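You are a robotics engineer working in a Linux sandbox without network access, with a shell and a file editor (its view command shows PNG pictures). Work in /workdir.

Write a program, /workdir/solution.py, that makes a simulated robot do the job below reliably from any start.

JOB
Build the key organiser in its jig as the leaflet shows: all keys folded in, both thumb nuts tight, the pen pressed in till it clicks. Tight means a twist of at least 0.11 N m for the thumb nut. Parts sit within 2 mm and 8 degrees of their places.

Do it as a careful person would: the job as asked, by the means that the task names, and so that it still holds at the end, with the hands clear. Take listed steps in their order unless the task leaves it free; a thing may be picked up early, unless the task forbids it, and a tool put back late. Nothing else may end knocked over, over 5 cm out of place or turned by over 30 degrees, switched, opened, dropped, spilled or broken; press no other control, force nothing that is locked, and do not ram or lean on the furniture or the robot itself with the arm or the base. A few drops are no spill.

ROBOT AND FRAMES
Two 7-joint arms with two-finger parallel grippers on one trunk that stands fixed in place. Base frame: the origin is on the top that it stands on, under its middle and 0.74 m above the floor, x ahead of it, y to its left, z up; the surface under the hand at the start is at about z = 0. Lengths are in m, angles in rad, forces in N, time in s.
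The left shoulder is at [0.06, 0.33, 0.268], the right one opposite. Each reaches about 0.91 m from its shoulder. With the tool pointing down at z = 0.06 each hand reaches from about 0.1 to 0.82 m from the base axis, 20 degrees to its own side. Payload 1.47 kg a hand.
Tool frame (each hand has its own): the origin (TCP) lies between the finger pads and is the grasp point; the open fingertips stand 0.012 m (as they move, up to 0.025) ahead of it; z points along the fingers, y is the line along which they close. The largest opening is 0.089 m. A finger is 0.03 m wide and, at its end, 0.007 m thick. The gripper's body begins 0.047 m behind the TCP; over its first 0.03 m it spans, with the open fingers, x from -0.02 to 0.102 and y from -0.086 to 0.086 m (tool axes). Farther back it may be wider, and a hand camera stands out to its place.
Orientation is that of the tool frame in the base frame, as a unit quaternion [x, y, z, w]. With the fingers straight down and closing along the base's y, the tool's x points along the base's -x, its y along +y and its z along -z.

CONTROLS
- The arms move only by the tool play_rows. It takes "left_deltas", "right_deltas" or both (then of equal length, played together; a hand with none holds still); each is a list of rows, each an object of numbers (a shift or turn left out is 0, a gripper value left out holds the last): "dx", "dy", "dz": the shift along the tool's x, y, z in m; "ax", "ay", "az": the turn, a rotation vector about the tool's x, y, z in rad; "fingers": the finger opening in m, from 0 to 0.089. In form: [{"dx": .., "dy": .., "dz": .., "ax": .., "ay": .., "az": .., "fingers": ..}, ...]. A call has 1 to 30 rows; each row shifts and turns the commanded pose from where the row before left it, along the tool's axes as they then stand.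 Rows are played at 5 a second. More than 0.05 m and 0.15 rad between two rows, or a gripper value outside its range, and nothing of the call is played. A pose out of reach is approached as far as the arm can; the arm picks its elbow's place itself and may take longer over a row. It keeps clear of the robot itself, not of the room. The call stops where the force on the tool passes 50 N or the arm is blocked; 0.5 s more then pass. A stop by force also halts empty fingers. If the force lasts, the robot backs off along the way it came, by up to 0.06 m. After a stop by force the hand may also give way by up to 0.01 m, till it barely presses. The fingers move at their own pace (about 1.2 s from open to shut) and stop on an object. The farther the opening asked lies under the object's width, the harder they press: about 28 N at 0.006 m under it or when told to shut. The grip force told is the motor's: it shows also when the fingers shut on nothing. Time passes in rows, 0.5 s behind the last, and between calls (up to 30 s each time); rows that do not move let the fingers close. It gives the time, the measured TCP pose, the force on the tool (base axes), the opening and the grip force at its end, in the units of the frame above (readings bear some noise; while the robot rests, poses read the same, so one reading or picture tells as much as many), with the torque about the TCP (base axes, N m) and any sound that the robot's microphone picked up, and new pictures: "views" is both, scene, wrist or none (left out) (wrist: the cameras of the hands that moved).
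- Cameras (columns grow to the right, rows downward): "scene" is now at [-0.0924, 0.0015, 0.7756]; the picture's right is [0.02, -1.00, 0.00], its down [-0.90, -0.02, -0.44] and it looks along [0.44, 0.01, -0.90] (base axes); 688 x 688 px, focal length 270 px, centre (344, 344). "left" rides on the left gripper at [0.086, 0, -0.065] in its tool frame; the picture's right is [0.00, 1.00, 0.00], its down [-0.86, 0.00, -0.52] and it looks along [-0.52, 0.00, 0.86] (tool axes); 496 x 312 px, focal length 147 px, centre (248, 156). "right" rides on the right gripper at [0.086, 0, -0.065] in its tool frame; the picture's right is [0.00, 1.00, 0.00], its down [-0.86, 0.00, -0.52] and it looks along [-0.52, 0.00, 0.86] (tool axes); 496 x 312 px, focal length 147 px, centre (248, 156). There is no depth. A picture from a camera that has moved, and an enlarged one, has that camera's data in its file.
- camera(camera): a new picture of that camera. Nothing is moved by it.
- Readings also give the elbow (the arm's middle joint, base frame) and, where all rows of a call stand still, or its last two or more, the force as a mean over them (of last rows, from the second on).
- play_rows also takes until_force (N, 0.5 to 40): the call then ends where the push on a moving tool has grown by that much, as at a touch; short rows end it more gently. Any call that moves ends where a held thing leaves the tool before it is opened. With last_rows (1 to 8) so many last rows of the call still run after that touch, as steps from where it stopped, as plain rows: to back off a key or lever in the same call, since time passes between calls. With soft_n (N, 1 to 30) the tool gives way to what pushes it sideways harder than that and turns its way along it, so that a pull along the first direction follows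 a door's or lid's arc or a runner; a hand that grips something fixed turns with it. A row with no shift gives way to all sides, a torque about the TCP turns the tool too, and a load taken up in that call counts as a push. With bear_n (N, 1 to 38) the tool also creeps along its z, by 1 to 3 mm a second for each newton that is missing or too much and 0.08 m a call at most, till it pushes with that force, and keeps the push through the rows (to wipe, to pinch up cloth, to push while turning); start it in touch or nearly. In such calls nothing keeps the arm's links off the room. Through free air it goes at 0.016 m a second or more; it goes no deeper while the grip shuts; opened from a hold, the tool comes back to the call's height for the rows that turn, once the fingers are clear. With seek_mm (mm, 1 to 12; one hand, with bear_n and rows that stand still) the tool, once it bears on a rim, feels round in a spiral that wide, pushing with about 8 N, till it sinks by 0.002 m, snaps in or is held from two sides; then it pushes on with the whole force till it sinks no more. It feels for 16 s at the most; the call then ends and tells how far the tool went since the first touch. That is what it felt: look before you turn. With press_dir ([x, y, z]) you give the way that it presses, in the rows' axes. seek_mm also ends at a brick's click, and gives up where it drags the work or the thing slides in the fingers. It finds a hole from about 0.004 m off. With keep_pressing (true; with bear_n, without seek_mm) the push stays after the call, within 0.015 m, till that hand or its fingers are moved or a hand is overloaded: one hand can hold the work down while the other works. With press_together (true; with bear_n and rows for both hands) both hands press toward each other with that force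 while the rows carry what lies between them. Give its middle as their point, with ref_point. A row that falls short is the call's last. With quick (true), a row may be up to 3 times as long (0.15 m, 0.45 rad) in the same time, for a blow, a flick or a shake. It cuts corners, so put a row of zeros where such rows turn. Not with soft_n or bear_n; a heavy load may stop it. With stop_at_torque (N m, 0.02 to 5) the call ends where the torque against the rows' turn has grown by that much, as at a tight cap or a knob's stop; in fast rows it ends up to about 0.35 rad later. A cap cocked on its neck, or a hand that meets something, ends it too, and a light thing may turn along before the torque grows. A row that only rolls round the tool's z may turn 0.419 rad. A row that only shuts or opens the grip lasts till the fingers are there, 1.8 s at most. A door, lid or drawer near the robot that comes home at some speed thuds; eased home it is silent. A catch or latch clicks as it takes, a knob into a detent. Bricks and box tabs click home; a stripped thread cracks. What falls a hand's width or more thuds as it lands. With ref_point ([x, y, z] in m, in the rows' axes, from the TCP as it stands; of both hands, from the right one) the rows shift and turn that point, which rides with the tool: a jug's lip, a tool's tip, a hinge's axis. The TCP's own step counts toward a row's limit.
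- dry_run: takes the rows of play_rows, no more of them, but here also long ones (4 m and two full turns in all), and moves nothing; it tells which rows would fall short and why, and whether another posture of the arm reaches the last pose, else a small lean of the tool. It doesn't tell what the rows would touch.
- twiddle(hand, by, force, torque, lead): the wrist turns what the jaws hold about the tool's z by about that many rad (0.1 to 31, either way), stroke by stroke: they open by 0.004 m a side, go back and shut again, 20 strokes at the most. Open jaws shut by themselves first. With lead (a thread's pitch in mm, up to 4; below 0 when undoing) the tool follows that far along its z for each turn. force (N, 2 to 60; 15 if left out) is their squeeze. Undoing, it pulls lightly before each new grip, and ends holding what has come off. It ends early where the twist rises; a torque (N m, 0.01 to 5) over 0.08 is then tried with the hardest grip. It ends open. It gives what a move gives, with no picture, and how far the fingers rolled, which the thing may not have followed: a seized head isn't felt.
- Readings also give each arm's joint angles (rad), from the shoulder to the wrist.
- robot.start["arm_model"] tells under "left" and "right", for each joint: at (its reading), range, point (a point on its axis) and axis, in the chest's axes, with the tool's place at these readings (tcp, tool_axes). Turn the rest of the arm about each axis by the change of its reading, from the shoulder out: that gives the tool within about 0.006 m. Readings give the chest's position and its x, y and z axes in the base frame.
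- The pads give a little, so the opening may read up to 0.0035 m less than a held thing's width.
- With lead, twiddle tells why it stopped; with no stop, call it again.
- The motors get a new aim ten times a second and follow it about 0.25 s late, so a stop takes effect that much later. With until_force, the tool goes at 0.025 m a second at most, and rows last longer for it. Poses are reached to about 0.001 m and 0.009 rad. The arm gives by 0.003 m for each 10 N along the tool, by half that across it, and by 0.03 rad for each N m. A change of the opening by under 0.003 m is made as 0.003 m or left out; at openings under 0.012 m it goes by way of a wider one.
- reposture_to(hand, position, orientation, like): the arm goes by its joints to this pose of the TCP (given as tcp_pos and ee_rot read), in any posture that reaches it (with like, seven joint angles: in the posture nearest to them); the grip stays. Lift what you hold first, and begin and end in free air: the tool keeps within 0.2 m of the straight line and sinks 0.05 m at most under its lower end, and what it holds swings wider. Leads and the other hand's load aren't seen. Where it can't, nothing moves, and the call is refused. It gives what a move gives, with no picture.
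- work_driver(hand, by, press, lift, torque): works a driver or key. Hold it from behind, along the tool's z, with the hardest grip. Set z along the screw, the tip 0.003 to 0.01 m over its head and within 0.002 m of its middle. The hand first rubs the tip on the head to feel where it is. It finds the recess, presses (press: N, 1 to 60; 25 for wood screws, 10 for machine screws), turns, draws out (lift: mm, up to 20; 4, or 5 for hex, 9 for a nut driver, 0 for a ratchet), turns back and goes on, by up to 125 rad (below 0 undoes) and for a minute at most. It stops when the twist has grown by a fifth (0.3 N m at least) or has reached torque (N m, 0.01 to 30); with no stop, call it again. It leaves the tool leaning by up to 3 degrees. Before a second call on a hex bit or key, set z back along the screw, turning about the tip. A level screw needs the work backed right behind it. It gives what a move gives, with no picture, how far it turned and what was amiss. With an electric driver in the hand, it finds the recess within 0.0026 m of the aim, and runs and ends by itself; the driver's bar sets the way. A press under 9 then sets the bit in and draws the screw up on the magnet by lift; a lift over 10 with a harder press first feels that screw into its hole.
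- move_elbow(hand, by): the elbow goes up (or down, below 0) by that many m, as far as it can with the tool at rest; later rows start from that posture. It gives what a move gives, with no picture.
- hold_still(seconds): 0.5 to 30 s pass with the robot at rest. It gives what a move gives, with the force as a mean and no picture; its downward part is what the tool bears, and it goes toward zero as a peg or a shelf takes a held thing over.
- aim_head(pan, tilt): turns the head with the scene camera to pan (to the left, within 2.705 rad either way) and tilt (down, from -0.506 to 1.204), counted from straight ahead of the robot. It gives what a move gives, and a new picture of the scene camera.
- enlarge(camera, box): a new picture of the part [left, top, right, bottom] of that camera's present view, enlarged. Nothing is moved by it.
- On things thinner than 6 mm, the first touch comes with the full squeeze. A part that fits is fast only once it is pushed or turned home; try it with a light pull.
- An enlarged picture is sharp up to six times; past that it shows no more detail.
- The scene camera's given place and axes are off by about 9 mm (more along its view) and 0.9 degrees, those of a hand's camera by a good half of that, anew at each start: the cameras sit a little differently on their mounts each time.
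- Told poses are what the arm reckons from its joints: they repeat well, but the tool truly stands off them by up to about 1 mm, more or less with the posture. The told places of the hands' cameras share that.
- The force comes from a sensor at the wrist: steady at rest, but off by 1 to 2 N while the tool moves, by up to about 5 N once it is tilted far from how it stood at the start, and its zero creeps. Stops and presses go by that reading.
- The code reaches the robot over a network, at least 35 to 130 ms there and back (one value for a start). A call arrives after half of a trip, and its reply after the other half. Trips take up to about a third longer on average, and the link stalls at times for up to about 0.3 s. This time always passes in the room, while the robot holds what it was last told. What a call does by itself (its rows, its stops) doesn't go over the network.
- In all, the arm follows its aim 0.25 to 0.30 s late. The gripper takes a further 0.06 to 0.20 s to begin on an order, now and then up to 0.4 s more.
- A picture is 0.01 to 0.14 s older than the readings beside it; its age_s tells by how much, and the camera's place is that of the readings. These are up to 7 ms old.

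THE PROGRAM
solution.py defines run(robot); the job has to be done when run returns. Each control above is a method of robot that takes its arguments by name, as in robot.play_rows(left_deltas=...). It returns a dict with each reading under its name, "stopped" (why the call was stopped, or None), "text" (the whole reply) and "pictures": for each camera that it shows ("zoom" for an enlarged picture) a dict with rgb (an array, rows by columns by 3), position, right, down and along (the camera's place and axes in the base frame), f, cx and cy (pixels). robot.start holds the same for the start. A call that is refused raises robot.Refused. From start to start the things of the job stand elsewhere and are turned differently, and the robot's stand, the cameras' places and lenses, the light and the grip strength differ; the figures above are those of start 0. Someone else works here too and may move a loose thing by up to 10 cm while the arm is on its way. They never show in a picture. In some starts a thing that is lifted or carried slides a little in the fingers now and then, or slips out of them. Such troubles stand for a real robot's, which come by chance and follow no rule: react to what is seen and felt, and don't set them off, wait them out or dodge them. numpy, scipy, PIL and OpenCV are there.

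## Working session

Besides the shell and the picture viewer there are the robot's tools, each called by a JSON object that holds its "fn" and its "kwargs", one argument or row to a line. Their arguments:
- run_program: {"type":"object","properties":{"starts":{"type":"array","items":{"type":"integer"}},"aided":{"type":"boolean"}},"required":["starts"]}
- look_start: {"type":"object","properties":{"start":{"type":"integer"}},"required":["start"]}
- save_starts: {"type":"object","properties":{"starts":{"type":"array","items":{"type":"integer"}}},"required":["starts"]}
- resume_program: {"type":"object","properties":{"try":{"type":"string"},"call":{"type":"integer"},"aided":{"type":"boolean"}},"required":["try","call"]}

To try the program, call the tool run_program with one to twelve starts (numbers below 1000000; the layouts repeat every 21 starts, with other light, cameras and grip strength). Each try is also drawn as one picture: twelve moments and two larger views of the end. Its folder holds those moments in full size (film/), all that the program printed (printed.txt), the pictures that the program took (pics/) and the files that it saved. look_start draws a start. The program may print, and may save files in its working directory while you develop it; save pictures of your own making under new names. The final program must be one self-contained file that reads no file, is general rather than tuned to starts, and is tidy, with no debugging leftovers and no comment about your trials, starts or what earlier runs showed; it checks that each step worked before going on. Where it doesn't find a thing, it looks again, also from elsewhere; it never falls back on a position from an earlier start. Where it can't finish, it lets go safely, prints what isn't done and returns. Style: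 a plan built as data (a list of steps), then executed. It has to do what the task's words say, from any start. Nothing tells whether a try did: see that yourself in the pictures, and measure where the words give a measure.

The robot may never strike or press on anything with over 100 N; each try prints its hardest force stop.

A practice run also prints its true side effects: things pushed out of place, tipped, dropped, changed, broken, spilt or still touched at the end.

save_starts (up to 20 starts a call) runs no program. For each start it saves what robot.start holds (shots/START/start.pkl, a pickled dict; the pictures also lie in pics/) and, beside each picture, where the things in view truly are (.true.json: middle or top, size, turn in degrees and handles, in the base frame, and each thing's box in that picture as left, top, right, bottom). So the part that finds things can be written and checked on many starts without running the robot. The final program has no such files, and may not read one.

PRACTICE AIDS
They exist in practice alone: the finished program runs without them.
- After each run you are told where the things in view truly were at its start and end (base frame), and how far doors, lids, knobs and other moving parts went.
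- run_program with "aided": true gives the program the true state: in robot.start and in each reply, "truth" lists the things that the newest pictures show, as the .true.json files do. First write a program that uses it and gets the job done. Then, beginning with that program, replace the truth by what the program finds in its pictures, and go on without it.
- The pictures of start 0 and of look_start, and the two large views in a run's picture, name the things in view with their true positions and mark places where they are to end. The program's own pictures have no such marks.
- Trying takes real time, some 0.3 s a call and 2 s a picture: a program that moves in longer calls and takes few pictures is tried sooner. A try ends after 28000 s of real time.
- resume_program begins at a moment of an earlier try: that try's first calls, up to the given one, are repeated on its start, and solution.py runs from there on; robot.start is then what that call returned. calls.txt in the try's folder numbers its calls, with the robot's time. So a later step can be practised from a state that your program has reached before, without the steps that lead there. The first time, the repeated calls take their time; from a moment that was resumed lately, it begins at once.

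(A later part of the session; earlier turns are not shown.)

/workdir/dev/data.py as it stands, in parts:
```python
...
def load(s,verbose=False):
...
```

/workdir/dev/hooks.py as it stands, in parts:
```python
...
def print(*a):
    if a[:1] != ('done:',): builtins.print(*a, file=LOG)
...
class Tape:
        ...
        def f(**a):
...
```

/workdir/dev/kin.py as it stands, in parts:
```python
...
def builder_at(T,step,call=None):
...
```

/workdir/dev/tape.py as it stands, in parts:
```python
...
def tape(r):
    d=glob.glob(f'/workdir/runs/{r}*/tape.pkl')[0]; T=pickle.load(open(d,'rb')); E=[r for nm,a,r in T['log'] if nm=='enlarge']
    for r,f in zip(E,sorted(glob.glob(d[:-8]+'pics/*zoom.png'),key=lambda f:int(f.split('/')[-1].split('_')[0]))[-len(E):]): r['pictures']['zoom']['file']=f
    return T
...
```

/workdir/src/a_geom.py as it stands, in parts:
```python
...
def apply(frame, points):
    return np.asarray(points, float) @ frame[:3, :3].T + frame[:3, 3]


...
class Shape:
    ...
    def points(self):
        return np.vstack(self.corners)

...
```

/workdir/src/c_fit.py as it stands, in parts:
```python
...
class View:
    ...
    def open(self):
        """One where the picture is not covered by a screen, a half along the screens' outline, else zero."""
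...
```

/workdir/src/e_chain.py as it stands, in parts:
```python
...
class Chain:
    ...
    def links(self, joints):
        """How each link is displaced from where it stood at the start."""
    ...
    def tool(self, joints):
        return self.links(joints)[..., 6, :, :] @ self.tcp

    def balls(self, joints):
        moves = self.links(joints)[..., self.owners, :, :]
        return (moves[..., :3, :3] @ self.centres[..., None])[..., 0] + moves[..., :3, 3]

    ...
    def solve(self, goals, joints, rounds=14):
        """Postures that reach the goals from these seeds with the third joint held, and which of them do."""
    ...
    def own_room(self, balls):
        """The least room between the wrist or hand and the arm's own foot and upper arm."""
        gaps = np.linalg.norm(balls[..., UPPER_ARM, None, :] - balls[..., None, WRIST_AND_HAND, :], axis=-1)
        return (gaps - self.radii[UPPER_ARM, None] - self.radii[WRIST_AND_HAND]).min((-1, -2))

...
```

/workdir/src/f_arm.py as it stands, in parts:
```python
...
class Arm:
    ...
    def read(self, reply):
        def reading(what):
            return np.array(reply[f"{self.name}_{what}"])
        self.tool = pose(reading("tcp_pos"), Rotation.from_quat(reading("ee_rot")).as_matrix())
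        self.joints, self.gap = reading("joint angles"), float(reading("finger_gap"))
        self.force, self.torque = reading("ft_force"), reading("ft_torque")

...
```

View /workdir/runs/026_start11/film.png

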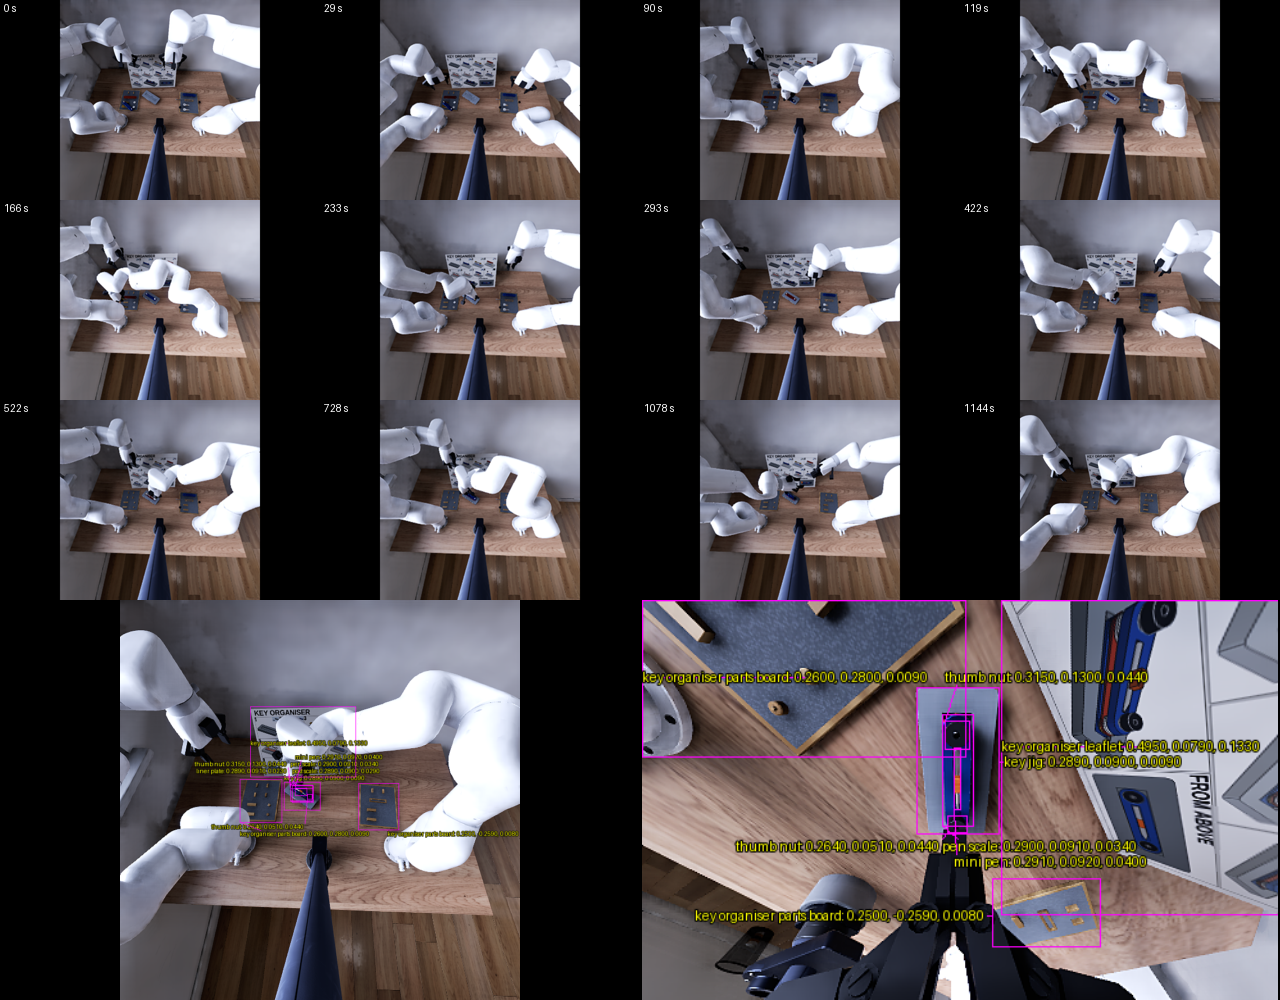

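```bash
cd /workdir; export OMP_NUM_THREADS=1; python3 - <<'EOF'
exec(open('/workdir/dev/kin.py').read())
T=tape('026_start11'); b,k=builder_at(T,2); arm=b.arms[0]; c=arm.chain
print(c.points,c.axes,c.rest)
def corner(j,ax): return c.points[ax]+c.axes[ax]*((c.points[3]-c.points[ax])@c.axes[ax])
fc,uc=corner(3,4),corner(3,2); print(np.linalg.norm(fc-c.points[3]),np.linalg.norm(uc-c.points[3]))
for n in (111,116,119,120,121,122,123,124,125):
    j=np.array(T['log'][n-1][2]['left_joint angles']); L=c.links(j)
    print(n,j,'elbow',apply(L[2],c.points[3]),'fc',apply(L[3],fc),'uc',apply(L[2],uc),'axis',L[3][:3,:3]@c.axes[3])
# extremes over all runs
for d in sorted(glob.glob('/workdir/runs/02[56]_start*/tape.pkl')):
    T=pickle.load(open(d,'rb'))
    if not T['states']: continue
    b,k=builder_at(T,0); out=[]
    for arm,sg,side in zip(b.arms,(1,-1),T['states'][0]['sides'][::-1]):
        c=arm.chain; fc=corner(3,4)
        J=np.array([r[arm.name+'_joint angles'] for nm,a,r in T['log'] if not isinstance(r,str) and nm not in('enlarge','dry_run')]); L=c.links(J)
        e=(L[:,2,:3,:3]@c.points[3]+L[:,2,:3,3]); f=(L[:,3,:3,:3]@fc+L[:,3,:3,3])
        out.append(((sg*(e[:,1]-side)).max().round(3),(sg*(f[:,1]-side)).max().round(3),f[:,0].min().round(2)))
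    print(d[14:25],np.array(out).ravel())
EOF
```

```text
[[ 0.06   0.33   0.268]
 [ 0.06   0.33   0.268]
 [-0.004  0.43   0.536]
 [ 0.044  0.418  0.552]
 [ 0.367  0.287  0.505]
 [ 0.367  0.287  0.505]
 [ 0.435  0.254  0.408]] [[ 0.     0.    -1.   ]
 [ 0.843  0.538  0.   ]
 [ 0.219 -0.343 -0.914]
 [ 0.329  0.907 -0.261]
 [-0.848  0.406  0.341]
 [ 0.432  0.902  0.   ]
 [ 0.    -0.     1.   ]] [ 1.002 -0.419 -0.698  2.261 -0.282  1.223 -2.692]
0.07750801871943169 0.05249798024498376
111 [ 0.098 -0.581  0.     2.937  0.045  1.232  0.079] elbow [-0.056  0.341  0.542] fc [-0.002  0.336  0.597] uc [-0.1    0.346  0.513] axis [0.098 0.995 0.   ]
116 [ 0.178 -0.712  0.061  2.974  0.133  1.319  0.152] elbow [-0.09   0.354  0.524] fc [-0.042  0.34   0.584] uc [-0.129  0.364  0.49 ] axis [0.222 0.974 0.04 ]
119 [ 0.096 -0.576 -0.003  2.936  0.044  1.234  0.07 ] elbow [-0.055  0.341  0.542] fc [-0.     0.336  0.597] uc [-0.099  0.345  0.514] axis [ 0.093  0.996 -0.002]
120 [ 0.911 -1.312 -1.251  3.117 -1.037  1.491  0.85 ] elbow [-0.072  0.581  0.359] fc [-0.011  0.623  0.383] uc [-0.114  0.554  0.343] axis [ 0.1    0.385 -0.918]
121 [ 0.89  -1.276 -1.304  3.138 -1.096  1.447  0.843] elbow [-0.075  0.577  0.366] fc [-0.013  0.619  0.386] uc [-0.117  0.548  0.353] axis [ 0.029  0.384 -0.923]
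122 [ 0.89  -1.278 -1.302  3.138 -1.096  1.449  0.843] elbow [-0.075  0.577  0.366] fc [-0.013  0.619  0.386] uc [-0.117  0.548  0.352] axis [ 0.031  0.383 -0.923]
123 [ 0.88  -1.316 -1.23   3.133 -1.026  1.491  0.838] elbow [-0.08   0.577  0.359] fc [-0.02   0.619  0.384] uc [-0.121  0.548  0.342] axis [ 0.106  0.396 -0.912]
124 [ 0.841 -1.328 -1.112  3.122 -0.915  1.522  0.812] elbow [-0.091  0.569  0.361] fc [-0.035  0.61   0.395] uc [-0.13   0.542  0.338] axis [ 0.186  0.456 -0.87 ]
125 [ 1.161 -1.173 -1.108  2.894 -0.819  1.461  0.894] elbow [-0.001  0.588  0.403] fc [0.059 0.619 0.441] uc [-0.048  0.578  0.381] axis [ 0.271  0.496 -0.825]
025_start0/ [-0.246 -0.272 -0.07  -0.133 -0.159 -0.05 ]
025_start1/ [-0.003 -0.007 -0.04  -0.406 -0.411 -0.16 ]
025_start2/ [-0.309 -0.314 -0.15  -0.171 -0.181 -0.06 ]
025_start3/ [-0.083 -0.089 -0.14  -0.321 -0.291 -0.11 ]
025_start4/ [-0.224 -0.258 -0.1   -0.136 -0.161 -0.13 ]
025_start5/ [-0.076 -0.095 -0.23  -0.24  -0.263 -0.2  ]
025_start6/ [-0.085 -0.1   -0.13  -0.194 -0.231 -0.19 ]
025_start7/ [-0.088 -0.105 -0.04  -0.286 -0.288 -0.15 ]
026_start1/ [-0.002 -0.006 -0.04  -0.297 -0.244 -0.11 ]
026_start10 [-0.23  -0.238 -0.13  -0.226 -0.23  -0.13 ]
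026_start11 [-0.032  0.003 -0.15  -0.109 -0.112 -0.15 ]
026_start12 [-0.212 -0.238 -0.1   -0.141 -0.153 -0.13 ]
026_start2/ [-0.31  -0.314 -0.1   -0.17  -0.181 -0.06 ]
026_start4/ [-0.154 -0.199 -0.16  -0.135 -0.159 -0.06 ]
026_start5/ [ 0.01  -0.034 -0.07  -0.159 -0.124 -0.16 ]
026_start8/ [-0.216 -0.24  -0.05  -0.204 -0.208 -0.14 ]
026_start9/ [-0.271 -0.285 -0.13  -0.144 -0.153 -0.14 ]
```

```bash
cd /workdir; export OMP_NUM_THREADS=1; python3 - <<'EOF'
exec(open('/workdir/dev/kin.py').read())
T=tape('026_start11')
print(T['log'][111][0],T['log'][111][2]['text'][:600], list(T['log'][111][2].keys()))
print(set(r['text'][:200] for d in glob.glob('/workdir/runs/026*/tape.pkl') for nm,a,r in pickle.load(open(d,'rb'))['log'] if nm=='dry_run' and 'short' in r['text']))
# every row move: twist change vs. predicted own room, q4 with twist held
out=[]
for d in sorted(glob.glob('/workdir/runs/02[56]_start*/tape.pkl')):
    T=pickle.load(open(d,'rb'))
    if not T['states']: continue
    b,k=builder_at(T,0); A={a.name:a for a in b.arms}; last={}
    for i,(nm,a,r) in enumerate(T['log']):
        if isinstance(r,str) or nm in('enlarge','dry_run'): continue
        for h in A:
            j=np.array(r[h+'_joint angles'])
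            if h+'_deltas' in a and h in last:
                c=A[h].chain; jj,re=c.solve(c.tool(j)[None],last[h][None]); 
                own=c.own_room(c.balls(jj))[0]
                if abs(j[2]-last[h][2])>0.2 or own<0.02 or jj[0,3]>2.98: out.append((d[14:25],i+1,h[0],round(last[h][2],2),round(j[2]-last[h][2],2),jj[0].round(2).tolist(),round(own*1000)))
            last[h]=j
for o in out: print(*o)
EOF
```

```text
dry_run every row is in reach ['stopped', 'text', 'every row is in reach', 'truth', 'pictures']
set()
025_start0/ 88 l -0.03 -0.08 [-0.33, -0.81, -0.03, 3.11, -0.02, 0.85, -1.9] 33
025_start0/ 91 l -0.1 0.06 [-0.12, -0.69, -0.1, 3.05, -0.09, 0.79, -1.71] 52
025_start0/ 92 l -0.04 -0.01 [-0.18, -0.49, -0.04, 3.1, -0.03, 0.54, -1.76] 38
025_start0/ 93 l -0.05 -0.0 [-0.17, -0.42, -0.05, 3.1, -0.04, 0.46, -1.75] 36
025_start0/ 94 l -0.05 0.0 [-0.17, -0.42, -0.05, 3.1, -0.04, 0.46, -1.75] 36
025_start0/ 95 l -0.05 0.0 [-0.17, -0.48, -0.05, 3.1, -0.04, 0.53, -1.75] 38
025_start0/ 96 l -0.05 0.03 [-0.16, -0.7, -0.05, 3.05, -0.04, 0.79, -1.74] 50
025_start0/ 103 l 0.01 0.05 [0.85, -0.49, 0.01, 2.99, 0.03, 0.63, 0.04] 70
025_start0/ 104 l 0.06 0.01 [0.82, -0.33, 0.06, 3.01, 0.07, 0.46, 0.01] 64
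025_start0/ 105 l 0.06 0.0 [0.81, -0.34, 0.06, 3.01, 0.08, 0.46, 0.01] 64
025_start0/ 145 l -0.02 -0.05 [-0.09, -0.58, -0.02, 2.99, -0.01, 0.73, -1.66] 69
025_start0/ 195 l 0.06 0.0 [0.81, -0.34, 0.06, 2.99, 0.05, 0.49, 0.02] 69
025_start0/ 196 l 0.06 0.0 [0.81, -0.34, 0.06, 2.99, 0.06, 0.49, 0.02] 69
025_start0/ 206 r -0.01 -0.08 [0.6, -0.58, -0.01, 2.99, -0.0, 0.73, -0.97] 69
025_start0/ 209 r -0.09 0.08 [0.82, -0.62, -0.09, 3.01, -0.08, 0.74, -0.76] 63
025_start0/ 210 r -0.0 -0.0 [0.75, -0.41, -0.0, 3.05, 0.0, 0.51, -0.82] 52
025_start0/ 211 r -0.01 0.0 [0.76, -0.35, -0.01, 3.05, -0.0, 0.43, -0.82] 50
025_start0/ 212 r -0.01 0.0 [0.76, -0.35, -0.01, 3.05, -0.0, 0.44, -0.82] 50
025_start0/ 213 r -0.01 0.0 [0.76, -0.41, -0.01, 3.05, -0.0, 0.51, -0.82] 52
025_start0/ 214 r -0.0 0.0 [0.75, -0.61, -0.0, 3.01, -0.0, 0.75, -0.82] 63
025_start1/ 179 r 0.01 0.07 [-0.22, -0.58, 0.01, 2.99, 0.01, 0.73, 1.33] 69
025_start1/ 182 r 0.07 -0.07 [-0.41, -0.69, 0.07, 3.05, 0.07, 0.78, 1.14] 51
025_start1/ 183 r -0.0 0.0 [-0.35, -0.48, -0.0, 3.09, 0.0, 0.53, 1.19] 38
025_start1/ 184 r 0.0 0.0 [-0.35, -0.4, 0.0, 3.1, 0.01, 0.45, 1.18] 37
025_start1/ 185 r 0.0 0.0 [-0.35, -0.4, 0.0, 3.1, 0.01, 0.45, 1.18] 37
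025_start1/ 186 r 0.0 0.0 [-0.35, -0.48, 0.0, 3.09, 0.01, 0.52, 1.18] 38
025_start1/ 187 r 0.0 0.0 [-0.35, -0.69, 0.0, 3.05, 0.01, 0.78, 1.18] 51
025_start3/ 79 l 0.59 0.0 [0.26, -0.72, 0.59, 3.0, 0.52, 0.84, -1.21] 42
025_start3/ 82 l 0.59 -0.05 [0.31, -0.97, 0.59, 3.11, 0.58, 1.0, -1.24] 13
025_start3/ 85 l 0.54 0.04 [0.3, -0.7, 0.54, 3.0, 0.47, 0.83, -1.18] 45
025_start3/ 86 l 0.58 0.07 [0.31, -0.49, 0.58, 3.05, 0.5, 0.57, -1.16] 29
025_start3/ 87 l 0.65 0.02 [0.26, -0.42, 0.65, 3.05, 0.55, 0.5, -1.19] 25
025_start3/ 88 l 0.67 -0.0 [0.24, -0.43, 0.67, 3.05, 0.57, 0.5, -1.2] 24
025_start3/ 89 l 0.67 -0.02 [0.25, -0.51, 0.67, 3.04, 0.58, 0.59, -1.21] 26
025_start3/ 90 l 0.65 -0.06 [0.21, -0.75, 0.65, 3.0, 0.57, 0.86, -1.24] 39
025_start3/ 322 r -0.01 0.06 [0.56, -0.59, -0.01, 3.03, 0.0, 0.69, -1.99] 56
025_start3/ 323 r 0.05 0.0 [0.52, -0.45, 0.05, 3.06, 0.05, 0.52, -2.02] 49
025_start3/ 324 r 0.05 -0.01 [0.51, -0.44, 0.05, 3.05, 0.07, 0.52, -2.04] 50
025_start3/ 325 r 0.04 -0.01 [0.51, -0.64, 0.04, 3.01, 0.06, 0.77, -2.03] 63
025_start3/ 331 r 0.02 0.0 [-0.6, -0.72, 0.02, 3.07, 0.01, 0.8, -2.16] 46
025_start3/ 337 r 0.0 0.01 [-0.59, -0.72, 0.0, 3.07, -0.0, 0.8, -2.15] 46
025_start3/ 338 r 0.01 -0.01 [-0.59, -0.51, 0.01, 3.11, 0.0, 0.54, -2.15] 32
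025_start3/ 339 r 0.0 -0.0 [-0.59, -0.44, 0.0, 3.12, -0.0, 0.46, -2.15] 31
025_start3/ 340 r 0.0 0.0 [-0.58, -0.44, 0.0, 3.12, -0.0, 0.46, -2.14] 30
025_start3/ 341 r 0.0 0.0 [-0.58, -0.44, 0.0, 3.12, -0.0, 0.46, -2.14] 30
025_start3/ 342 r 0.0 -0.0 [-0.58, -0.59, 0.0, 3.11, -0.0, 0.62, -2.15] 34
025_start3/ 343 r -0.0 0.02 [-0.58, -0.73, -0.0, 3.07, -0.01, 0.8, -2.14] 46
025_start3/ 356 r 0.02 0.06 [-0.42, -0.6, 0.02, 3.0, 0.01, 0.74, 1.68] 65
025_start3/ 374 r 0.02 -0.01 [0.72, -0.67, 0.02, 3.06, 0.03, 0.76, 0.27] 49
025_start3/ 375 r 0.01 0.0 [0.73, -0.6, 0.01, 3.08, 0.03, 0.67, 0.27] 44
025_start3/ 377 r 0.7 -0.01 [0.24, -0.69, 0.7, 3.05, 0.63, 0.76, 2.69] 22
025_start3/ 379 r 0.69 0.0 [0.25, -0.69, 0.69, 3.06, 0.63, 0.75, 2.34] 20
025_start3/ 381 r 0.13 -0.01 [0.64, -0.76, 0.13, 3.02, 0.11, 0.89, -0.14] 61
025_start3/ 469 r -0.01 0.04 [0.54, -0.56, -0.01, 3.01, 0.02, 0.71, -2.05] 63
025_start3/ 470 r 0.03 -0.0 [0.51, -0.49, 0.03, 3.03, 0.06, 0.62, -2.08] 58
025_start3/ 471 r 0.03 0.02 [0.54, -0.51, 0.03, 3.05, 0.03, 0.59, -2.02] 51
025_start3/ 472 r 0.05 0.0 [0.52, -0.51, 0.05, 3.05, 0.05, 0.6, -2.04] 51
025_start3/ 473 r 0.05 -0.01 [0.51, -0.7, 0.05, 2.99, 0.05, 0.83, -2.04] 68
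025_start4/ 72 l -0.02 -0.08 [-0.33, -0.83, -0.02, 3.12, -0.02, 0.86, -1.91] 32
025_start4/ 75 l -0.1 0.07 [-0.13, -0.7, -0.1, 3.05, -0.08, 0.79, -1.71] 50
025_start4/ 76 l -0.03 -0.01 [-0.18, -0.49, -0.03, 3.1, -0.03, 0.53, -1.75] 35
025_start4/ 77 l -0.04 -0.01 [-0.18, -0.42, -0.04, 3.11, -0.03, 0.46, -1.75] 34
025_start4/ 78 l -0.04 0.0 [-0.17, -0.42, -0.04, 3.11, -0.03, 0.46, -1.75] 34
025_start4/ 79 l -0.04 0.0 [-0.17, -0.49, -0.04, 3.1, -0.03, 0.53, -1.75] 36
025_start4/ 80 l -0.04 -0.0 [-0.17, -0.7, -0.04, 3.06, -0.04, 0.79, -1.75] 49
025_start4/ 184 r 0.01 -0.08 [0.59, -0.58, 0.01, 2.99, 0.01, 0.73, -0.97] 69
025_start4/ 187 r -0.07 0.08 [0.81, -0.61, -0.07, 3.01, -0.07, 0.75, -0.77] 64
025_start4/ 188 r 0.01 -0.0 [0.74, -0.41, 0.01, 3.05, 0.0, 0.5, -0.82] 52
025_start4/ 189 r 0.01 0.0 [0.75, -0.35, 0.01, 3.05, 0.0, 0.43, -0.82] 50
025_start4/ 190 r 0.01 0.0 [0.74, -0.35, 0.01, 3.05, 0.0, 0.43, -0.82] 50
025_start4/ 191 r 0.01 -0.0 [0.74, -0.42, 0.01, 3.05, 0.0, 0.5, -0.82] 51
025_start4/ 192 r 0.01 -0.0 [0.74, -0.61, 0.01, 3.01, 0.01, 0.74, -0.82] 63
025_start5/ 229 r 0.02 0.03 [-0.22, -0.58, 0.02, 2.99, 0.01, 0.73, 1.34] 69
025_start5/ 366 r 0.01 0.04 [-0.22, -0.59, 0.01, 3.0, 0.01, 0.73, 1.4] 68
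025_start5/ 371 r 0.01 0.29 [-0.16, -0.42, 0.01, 2.98, -0.44, 0.54, 1.85] 72
025_start5/ 372 r 0.3 0.02 [-0.42, -0.38, 0.3, 2.99, -0.27, 0.44, 1.73] 61
025_start5/ 373 r 0.32 0.0 [-0.44, -0.38, 0.32, 2.99, -0.26, 0.44, 1.73] 59
025_start5/ 374 r 0.32 0.0 [-0.44, -0.38, 0.32, 2.99, -0.26, 0.44, 1.72] 59
025_start5/ 375 r 0.32 -0.04 [-0.39, -0.5, 0.32, 2.99, -0.14, 0.57, 1.65] 61
025_start5/ 426 r 0.01 0.04 [-0.22, -0.58, 0.01, 2.99, 0.01, 0.73, 1.34] 69
025_start6/ 125 l 0.02 -0.01 [0.57, -0.68, 0.02, 3.05, 0.02, 0.77, -1.01] 52
025_start6/ 164 r 0.04 -0.07 [0.86, -0.58, 0.04, 3.12, -0.24, 1.02, -0.36] 27
025_start6/ 165 r -0.03 -0.01 [0.89, -0.54, -0.03, 3.14, -0.31, 0.96, -0.33] 18
025_start6/ 166 r -0.04 0.0 [0.89, -0.54, -0.04, 3.14, -0.31, 0.96, -0.32] 17
025_start6/ 167 r -0.04 0.0 [0.9, -0.61, -0.04, 3.13, -0.29, 1.05, -0.34] 22
025_start6/ 168 r -0.04 -0.01 [0.94, -0.82, -0.04, 3.07, -0.25, 1.31, -0.39] 16
025_start6/ 328 r 0.01 -0.0 [-1.17, -0.29, 0.01, 2.98, 0.28, 0.95, 0.24] 50
025_start6/ 329 r 0.01 0.0 [-1.14, -0.26, 0.01, 3.0, 0.31, 0.9, 0.23] 43
025_start6/ 330 r 0.01 0.0 [-1.15, -0.26, 0.01, 3.0, 0.31, 0.9, 0.23] 44
025_start6/ 331 r 0.01 -0.0 [-1.16, -0.32, 0.01, 3.0, 0.29, 0.96, 0.25] 46
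025_start6/ 421 r -0.01 -0.01 [-0.22, -0.56, -0.01, 3.13, -0.03, 0.74, -0.07] 27
025_start6/ 422 r -0.02 -0.0 [-0.22, -0.49, -0.02, 3.15, -0.05, 0.65, -0.06] 22
025_start6/ 423 r -0.02 -0.0 [-0.22, -0.51, -0.02, 3.15, -0.05, 0.67, -0.06] 22
025_start6/ 424 r -0.03 0.0 [-0.21, -0.58, -0.03, 3.14, -0.05, 0.75, -0.06] 24
025_start6/ 425 r -0.02 0.0 [-0.21, -0.82, -0.02, 3.07, -0.04, 1.07, -0.07] 45
025_start7/ 66 l -0.01 -0.02 [0.49, -0.74, -0.01, 3.08, -0.0, 0.8, -1.16] 44
025_start7/ 70 l -0.01 -0.0 [0.54, -0.35, -0.01, 3.01, -0.0, 0.49, -1.11] 64
025_start7/ 71 l -0.01 -0.0 [0.54, -0.29, -0.01, 3.01, -0.0, 0.42, -1.11] 63
025_start7/ 72 l -0.01 0.0 [0.54, -0.29, -0.01, 3.01, -0.0, 0.42, -1.11] 63
025_start7/ 73 l -0.01 0.0 [0.54, -0.35, -0.01, 3.0, -0.0, 0.49, -1.11] 64
025_start7/ 110 r 0.0 0.01 [0.49, -0.31, 0.0, 2.99, -0.0, 0.46, 1.24] 69
025_start7/ 111 r 0.01 0.0 [0.49, -0.31, 0.01, 2.99, 0.0, 0.46, 1.24] 69
025_start7/ 292 r -0.61 -0.0 [0.06, -0.87, -0.61, 3.06, -0.57, 0.93, 1.57] 25
025_start7/ 295 r -0.61 0.05 [0.23, -0.75, -0.61, 3.01, -0.54, 0.86, 1.7] 38
025_start7/ 298 r -0.56 -0.04 [0.02, -0.85, -0.56, 3.06, -0.53, 0.92, 1.54] 26
025_start7/ 299 r -0.6 -0.1 [-0.01, -0.6, -0.6, 3.11, -0.57, 0.63, 1.53] 12
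025_start7/ 300 r -0.7 -0.02 [0.05, -0.54, -0.7, 3.11, -0.67, 0.56, 1.58] 7
025_start7/ 301 r -0.72 0.0 [0.06, -0.55, -0.72, 3.11, -0.69, 0.57, 1.59] 6
025_start7/ 302 r -0.72 0.03 [0.07, -0.64, -0.72, 3.1, -0.69, 0.67, 1.6] 7
025_start7/ 303 r -0.69 0.08 [0.13, -0.92, -0.69, 3.05, -0.65, 0.99, 1.63] 24
025_start7/ 313 r 0.0 -0.01 [0.86, -0.58, 0.0, 3.02, 0.03, 0.68, 2.1] 61
025_start7/ 314 r -0.01 0.01 [0.87, -0.52, -0.01, 3.03, 0.01, 0.62, 2.11] 58
025_start7/ 315 r -0.01 0.0 [0.86, -0.52, -0.01, 3.04, 0.02, 0.61, 2.09] 56
025_start7/ 317 r 0.79 0.03 [0.26, -0.6, 0.79, 2.99, 0.66, 0.71, 2.73] 35
026_start1/ 179 r 0.02 0.08 [-0.23, -0.59, 0.02, 2.99, 0.02, 0.74, 1.31] 68
026_start1/ 182 r 0.09 -0.07 [-0.42, -0.69, 0.09, 3.05, 0.09, 0.78, 1.13] 51
026_start1/ 183 r 0.02 0.0 [-0.36, -0.48, 0.02, 3.1, 0.03, 0.53, 1.17] 37
026_start1/ 184 r 0.03 0.0 [-0.37, -0.41, 0.03, 3.1, 0.03, 0.45, 1.17] 36
026_start1/ 185 r 0.03 0.01 [-0.37, -0.41, 0.03, 3.1, 0.02, 0.45, 1.18] 36
026_start1/ 186 r 0.03 0.0 [-0.37, -0.48, 0.03, 3.1, 0.03, 0.53, 1.18] 37
026_start1/ 187 r 0.03 -0.03 [-0.37, -0.69, 0.03, 3.05, 0.03, 0.78, 1.17] 51
026_start1/ 331 r -0.01 -0.07 [-0.3, -0.71, -0.01, 3.01, -0.07, 1.01, -0.27] 64
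026_start1/ 335 r -0.01 -1.14 [-0.2, -0.65, -0.01, 3.19, -0.01, 0.61, -0.2] 10
026_start1/ 336 r -1.15 -0.06 [0.51, -0.89, -1.15, 3.11, -1.12, 0.9, 0.48] -13
026_start1/ 337 r -1.21 0.0 [0.56, -0.96, -1.21, 3.1, -1.18, 0.98, 0.51] -13
026_start1/ 338 r -1.21 0.07 [0.58, -1.12, -1.21, 3.09, -1.19, 1.14, 0.53] -10
026_start1/ 339 r -1.14 0.22 [0.78, -1.62, -1.14, 3.02, -1.15, 1.67, 0.67] 13
026_start1/ 396 r 0.03 0.2 [0.77, -0.14, 0.03, 2.87, 0.02, 0.42, 1.29] 104
026_start10 227 r -0.0 0.08 [0.57, -0.63, -0.0, 3.02, -0.01, 0.75, 2.15] 60
026_start10 230 r 0.08 -0.07 [0.36, -0.57, 0.08, 2.98, 0.06, 0.73, 1.95] 72
026_start10 231 r 0.0 0.01 [0.42, -0.37, 0.0, 3.02, -0.0, 0.49, 2.0] 60
026_start10 232 r 0.02 0.0 [0.41, -0.31, 0.02, 3.03, 0.01, 0.43, 1.99] 59
026_start10 233 r 0.02 0.0 [0.41, -0.31, 0.02, 3.02, 0.01, 0.43, 1.99] 59
026_start10 234 r 0.02 0.0 [0.41, -0.37, 0.02, 3.02, 0.01, 0.49, 1.99] 60
026_start10 235 r 0.02 -0.03 [0.41, -0.57, 0.02, 2.98, 0.01, 0.73, 1.99] 72
026_start10 328 l 0.0 0.03 [0.46, -0.42, 0.0, 3.02, -0.0, 0.55, 0.99] 61
026_start10 329 l 0.03 0.0 [0.44, -0.36, 0.03, 3.02, 0.02, 0.48, 0.98] 59
026_start10 330 l 0.03 0.0 [0.44, -0.36, 0.03, 3.02, 0.02, 0.48, 0.98] 59
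026_start10 331 l 0.03 0.0 [0.44, -0.42, 0.03, 3.02, 0.02, 0.55, 0.97] 61
026_start11 120 l -0.0 -1.25 [0.13, -0.77, -0.0, 3.21, 0.04, 0.97, 0.1] 6
026_start11 121 l -1.25 -0.05 [0.86, -1.2, -1.25, 3.15, -1.05, 1.37, 0.8] -24
026_start11 122 l -1.3 0.0 [0.89, -1.28, -1.3, 3.14, -1.1, 1.45, 0.84] -24
026_start11 123 l -1.3 0.07 [0.93, -1.44, -1.3, 3.12, -1.09, 1.61, 0.9] -19
026_start11 124 l -1.23 0.12 [0.93, -1.52, -1.23, 3.1, -1.02, 1.7, 0.92] -13
026_start11 367 r -0.03 0.0 [-0.55, -0.66, -0.03, 3.0, 0.38, 1.02, -0.72] 65
026_start11 370 r -0.03 -0.08 [-0.71, -0.7, -0.03, 3.02, 0.33, 1.09, -0.84] 61
026_start11 373 r -0.1 0.07 [-0.48, -0.66, -0.1, 3.0, 0.33, 1.01, -0.68] 64
026_start11 374 r -0.03 0.01 [-0.42, -0.44, -0.03, 3.08, 0.51, 0.7, -0.79] 41
026_start11 375 r -0.02 -0.01 [-0.38, -0.38, -0.02, 3.09, 0.58, 0.64, -0.83] 40
026_start11 376 r -0.03 0.0 [-0.38, -0.38, -0.03, 3.09, 0.58, 0.63, -0.83] 40
026_start11 377 r -0.03 0.01 [-0.4, -0.46, -0.03, 3.09, 0.52, 0.7, -0.77] 39
026_start11 378 r -0.02 0.02 [-0.48, -0.73, -0.02, 3.04, 0.38, 1.01, -0.64] 53
026_start11 491 l 0.02 -0.25 [0.9, -1.05, 0.02, 3.11, 1.77, 0.22, 1.28] 32
026_start12 71 l 0.01 0.0 [-0.21, -0.69, 0.01, 3.05, 0.01, 0.78, 1.37] 50
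026_start12 77 l 0.08 -0.06 [-0.26, -0.7, 0.08, 3.05, 0.07, 0.79, 1.33] 50
026_start12 78 l 0.02 0.01 [-0.2, -0.49, 0.02, 3.1, 0.01, 0.53, 1.37] 36
026_start12 79 l 0.02 0.0 [-0.21, -0.42, 0.02, 3.11, 0.02, 0.46, 1.37] 34
026_start12 80 l 0.03 0.0 [-0.21, -0.42, 0.03, 3.11, 0.02, 0.46, 1.37] 34
026_start12 81 l 0.03 0.0 [-0.21, -0.49, 0.03, 3.1, 0.02, 0.53, 1.37] 36
026_start12 82 l 0.03 0.0 [-0.21, -0.7, 0.03, 3.05, 0.02, 0.79, 1.37] 50
026_start12 90 l 0.06 0.01 [0.68, -0.34, 0.06, 3.01, 0.04, 0.48, 2.11] 64
026_start12 91 l 0.07 0.0 [0.68, -0.34, 0.07, 3.0, 0.04, 0.48, 2.11] 65
026_start12 114 r -0.56 0.31 [1.44, 1.36, -0.56, 0.43, 0.55, 1.41, 2.79] 391
026_start12 115 r -0.25 0.23 [1.39, 1.33, -0.25, 0.48, 0.25, 1.34, 2.84] 391
026_start12 142 l -0.02 -0.06 [-0.08, -0.59, -0.02, 3.0, -0.02, 0.73, -1.66] 67
026_start12 186 l 0.0 0.02 [0.71, -0.5, 0.0, 2.99, 0.01, 0.66, -1.03] 70
026_start12 187 l 0.02 0.0 [0.7, -0.44, 0.02, 3.0, 0.03, 0.59, -1.04] 67
026_start12 188 l 0.02 0.01 [0.71, -0.36, 0.02, 3.0, 0.02, 0.5, -1.01] 65
026_start12 189 l 0.04 0.0 [0.7, -0.36, 0.04, 3.0, 0.03, 0.5, -1.02] 65
026_start12 338 l 0.04 -0.01 [0.69, -0.54, 0.04, 2.99, 0.05, 0.69, 1.04] 70
026_start12 339 l 0.02 0.01 [0.7, -0.47, 0.02, 3.0, 0.03, 0.61, 1.05] 66
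026_start4/ 174 l -0.02 0.0 [-0.18, -0.69, -0.02, 3.05, -0.02, 0.79, -1.76] 51
026_start4/ 177 l -0.02 -0.07 [-0.33, -0.82, -0.02, 3.11, -0.02, 0.86, -1.91] 34
026_start4/ 180 l -0.09 0.07 [-0.12, -0.7, -0.09, 3.05, -0.09, 0.79, -1.7] 50
026_start4/ 181 l -0.03 -0.01 [-0.18, -0.49, -0.03, 3.1, -0.02, 0.53, -1.76] 36
026_start4/ 182 l -0.04 -0.0 [-0.17, -0.42, -0.04, 3.11, -0.04, 0.45, -1.75] 34
026_start4/ 183 l -0.04 0.0 [-0.17, -0.42, -0.04, 3.11, -0.04, 0.45, -1.74] 34
026_start4/ 184 l -0.04 0.0 [-0.17, -0.49, -0.04, 3.1, -0.04, 0.53, -1.74] 35
026_start4/ 185 l -0.04 -0.0 [-0.17, -0.7, -0.04, 3.06, -0.04, 0.78, -1.73] 49
026_start4/ 288 r -0.01 0.0 [0.76, -0.6, -0.01, 3.0, -0.01, 0.75, -0.82] 65
026_start4/ 291 r -0.01 -0.08 [0.61, -0.57, -0.01, 2.99, -0.01, 0.74, -0.97] 70
026_start4/ 294 r -0.09 0.08 [0.82, -0.6, -0.09, 3.0, -0.08, 0.75, -0.76] 66
026_start4/ 295 r -0.01 -0.0 [0.76, -0.41, -0.01, 3.04, -0.01, 0.51, -0.82] 53
026_start4/ 296 r -0.01 0.0 [0.76, -0.34, -0.01, 3.05, -0.01, 0.44, -0.81] 52
026_start4/ 297 r -0.01 0.0 [0.76, -0.34, -0.01, 3.05, -0.01, 0.44, -0.82] 52
026_start4/ 298 r -0.01 0.0 [0.76, -0.41, -0.01, 3.04, -0.01, 0.51, -0.82] 53
026_start4/ 299 r -0.01 0.0 [0.76, -0.61, -0.01, 3.0, -0.01, 0.75, -0.81] 65
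026_start4/ 571 r 0.0 0.07 [0.14, -0.78, 0.0, 3.04, 1.49, 1.2, 1.37] 54
026_start4/ 581 l 0.07 0.13 [1.27, -0.95, 0.07, 3.14, -1.83, 0.68, -2.06] 24
026_start5/ 46 l 0.05 -1.06 [1.37, -0.66, 0.05, 3.23, -0.6, 0.61, 0.12] -1
026_start5/ 47 l -1.01 -0.07 [2.14, -0.81, -1.01, 3.14, -1.36, 1.05, 0.56] -16
026_start5/ 48 l -1.08 0.0 [2.2, -0.88, -1.08, 3.14, -1.4, 1.13, 0.57] -18
026_start5/ 49 l -1.08 0.07 [2.22, -1.03, -1.08, 3.14, -1.37, 1.28, 0.54] -18
026_start5/ 50 l -1.0 0.26 [2.49, -1.58, -1.0, 3.06, -1.25, 1.91, 0.57] 5
026_start5/ 163 r 0.0 -0.06 [-0.13, -0.74, 0.0, 2.99, -0.06, 1.34, -0.11] 38
026_start5/ 167 r 0.0 -0.93 [-0.01, -0.79, 0.0, 3.21, -0.0, 0.99, -0.01] 5
026_start5/ 168 r -0.93 -0.2 [0.54, -0.93, -0.93, 3.18, -0.8, 1.13, 0.49] -21
026_start5/ 169 r -1.13 0.0 [0.67, -1.09, -1.13, 3.16, -0.97, 1.29, 0.61] -24
026_start5/ 170 r -1.13 0.07 [0.7, -1.21, -1.13, 3.14, -0.96, 1.42, 0.65] -20
026_start5/ 171 r -1.06 0.2 [0.9, -1.59, -1.06, 3.04, -0.87, 1.82, 0.84] 8
026_start5/ 224 l 0.04 0.0 [0.82, -0.27, 0.04, 2.98, 0.03, 0.43, 0.84] 72
026_start5/ 225 l 0.05 0.0 [0.82, -0.27, 0.05, 2.98, 0.03, 0.43, 0.84] 72
026_start5/ 293 r -0.0 0.05 [-0.01, -0.6, -0.0, 3.0, -0.01, 0.74, 1.56] 65
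026_start5/ 327 r -0.01 0.0 [-0.73, 0.1, -0.01, 2.76, 0.09, 1.17, 2.92] 18
026_start5/ 328 r -0.01 0.0 [-0.73, 0.1, -0.01, 2.75, 0.09, 1.17, 2.91] 20
026_start5/ 329 r -0.01 -0.0 [-0.73, 0.05, -0.01, 2.76, 0.08, 1.21, 2.92] 18
026_start5/ 383 r 0.0 0.06 [-0.37, -0.84, 0.0, 3.12, 0.0, 0.87, 1.73] 30
026_start5/ 386 r 0.07 -0.06 [-0.55, -0.68, 0.07, 3.05, 0.06, 0.78, 1.56] 52
026_start5/ 387 r 0.01 0.01 [-0.5, -0.47, 0.01, 3.09, 0.01, 0.52, 1.59] 39
026_start5/ 388 r 0.01 0.0 [-0.5, -0.4, 0.01, 3.1, 0.01, 0.45, 1.59] 38
026_start5/ 389 r 0.02 0.0 [-0.5, -0.4, 0.02, 3.1, 0.02, 0.45, 1.59] 38
026_start5/ 390 r 0.02 0.0 [-0.51, -0.47, 0.02, 3.09, 0.02, 0.52, 1.59] 38
026_start5/ 391 r 0.02 0.0 [-0.51, -0.69, 0.02, 3.04, 0.02, 0.8, 1.59] 54
026_start5/ 412 r 0.0 0.0 [-0.13, -0.71, 0.0, 3.06, -0.0, 0.79, 1.44] 47
026_start5/ 415 r 0.0 0.06 [-0.01, -0.57, 0.0, 2.99, -0.0, 0.73, 1.56] 70
026_start5/ 418 r 0.07 -0.06 [-0.18, -0.72, 0.07, 3.07, 0.06, 0.79, 1.4] 46
026_start5/ 419 r 0.0 0.0 [-0.14, -0.53, 0.0, 3.11, -0.0, 0.57, 1.44] 34
026_start5/ 420 r 0.01 0.0 [-0.14, -0.46, 0.01, 3.11, 0.0, 0.49, 1.43] 32
026_start5/ 421 r 0.01 0.0 [-0.14, -0.46, 0.01, 3.11, 0.0, 0.49, 1.43] 32
026_start5/ 422 r 0.01 0.0 [-0.14, -0.53, 0.01, 3.11, 0.0, 0.56, 1.43] 34
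026_start5/ 423 r 0.01 0.0 [-0.14, -0.74, 0.01, 3.05, 0.01, 0.83, 1.43] 50
026_start8/ 214 l 0.02 0.08 [0.55, -0.64, 0.02, 3.02, 0.01, 0.75, 0.55] 60
026_start8/ 217 l 0.09 -0.08 [0.34, -0.59, 0.09, 2.99, 0.08, 0.73, 0.35] 68
026_start8/ 218 l 0.02 0.01 [0.4, -0.39, 0.02, 3.03, 0.01, 0.5, 0.4] 56
026_start8/ 219 l 0.02 0.0 [0.39, -0.33, 0.02, 3.04, 0.01, 0.43, 0.4] 54
026_start8/ 220 l 0.02 0.0 [0.39, -0.33, 0.02, 3.04, 0.01, 0.43, 0.41] 54
026_start8/ 221 l 0.03 -0.0 [0.39, -0.4, 0.03, 3.03, 0.02, 0.5, 0.41] 56
026_start8/ 222 l 0.02 0.0 [0.39, -0.59, 0.02, 2.99, 0.02, 0.73, 0.41] 68
026_start9/ 107 l 0.02 0.06 [-0.13, -0.58, 0.02, 2.99, 0.02, 0.73, 1.5] 69
026_start9/ 110 l 0.08 -0.06 [-0.29, -0.72, 0.08, 3.06, 0.08, 0.79, 1.34] 47
026_start9/ 111 l 0.02 0.0 [-0.24, -0.51, 0.02, 3.11, 0.03, 0.54, 1.38] 33
026_start9/ 112 l 0.03 0.0 [-0.24, -0.43, 0.03, 3.12, 0.03, 0.46, 1.38] 32
026_start9/ 113 l 0.03 0.0 [-0.25, -0.43, 0.03, 3.12, 0.03, 0.46, 1.38] 32
026_start9/ 114 l 0.03 0.0 [-0.25, -0.51, 0.03, 3.11, 0.03, 0.54, 1.38] 33
026_start9/ 115 l 0.03 0.0 [-0.25, -0.72, 0.03, 3.06, 0.03, 0.8, 1.38] 47
026_start9/ 135 l -0.02 -0.06 [-0.11, -0.6, -0.02, 3.0, -0.02, 0.74, -1.68] 65
026_start9/ 194 r 0.04 0.08 [0.77, -0.58, 0.04, 2.99, 0.03, 0.73, 2.25] 70
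026_start9/ 198 r 0.05 0.01 [0.62, -0.35, 0.05, 3.0, 0.03, 0.49, 2.09] 66
026_start9/ 199 r 0.06 0.0 [0.61, -0.29, 0.06, 3.01, 0.04, 0.42, 2.09] 65
026_start9/ 200 r 0.06 0.0 [0.6, -0.29, 0.06, 3.01, 0.04, 0.42, 2.09] 65
026_start9/ 201 r 0.07 0.0 [0.6, -0.35, 0.07, 3.0, 0.05, 0.49, 2.09] 65
```

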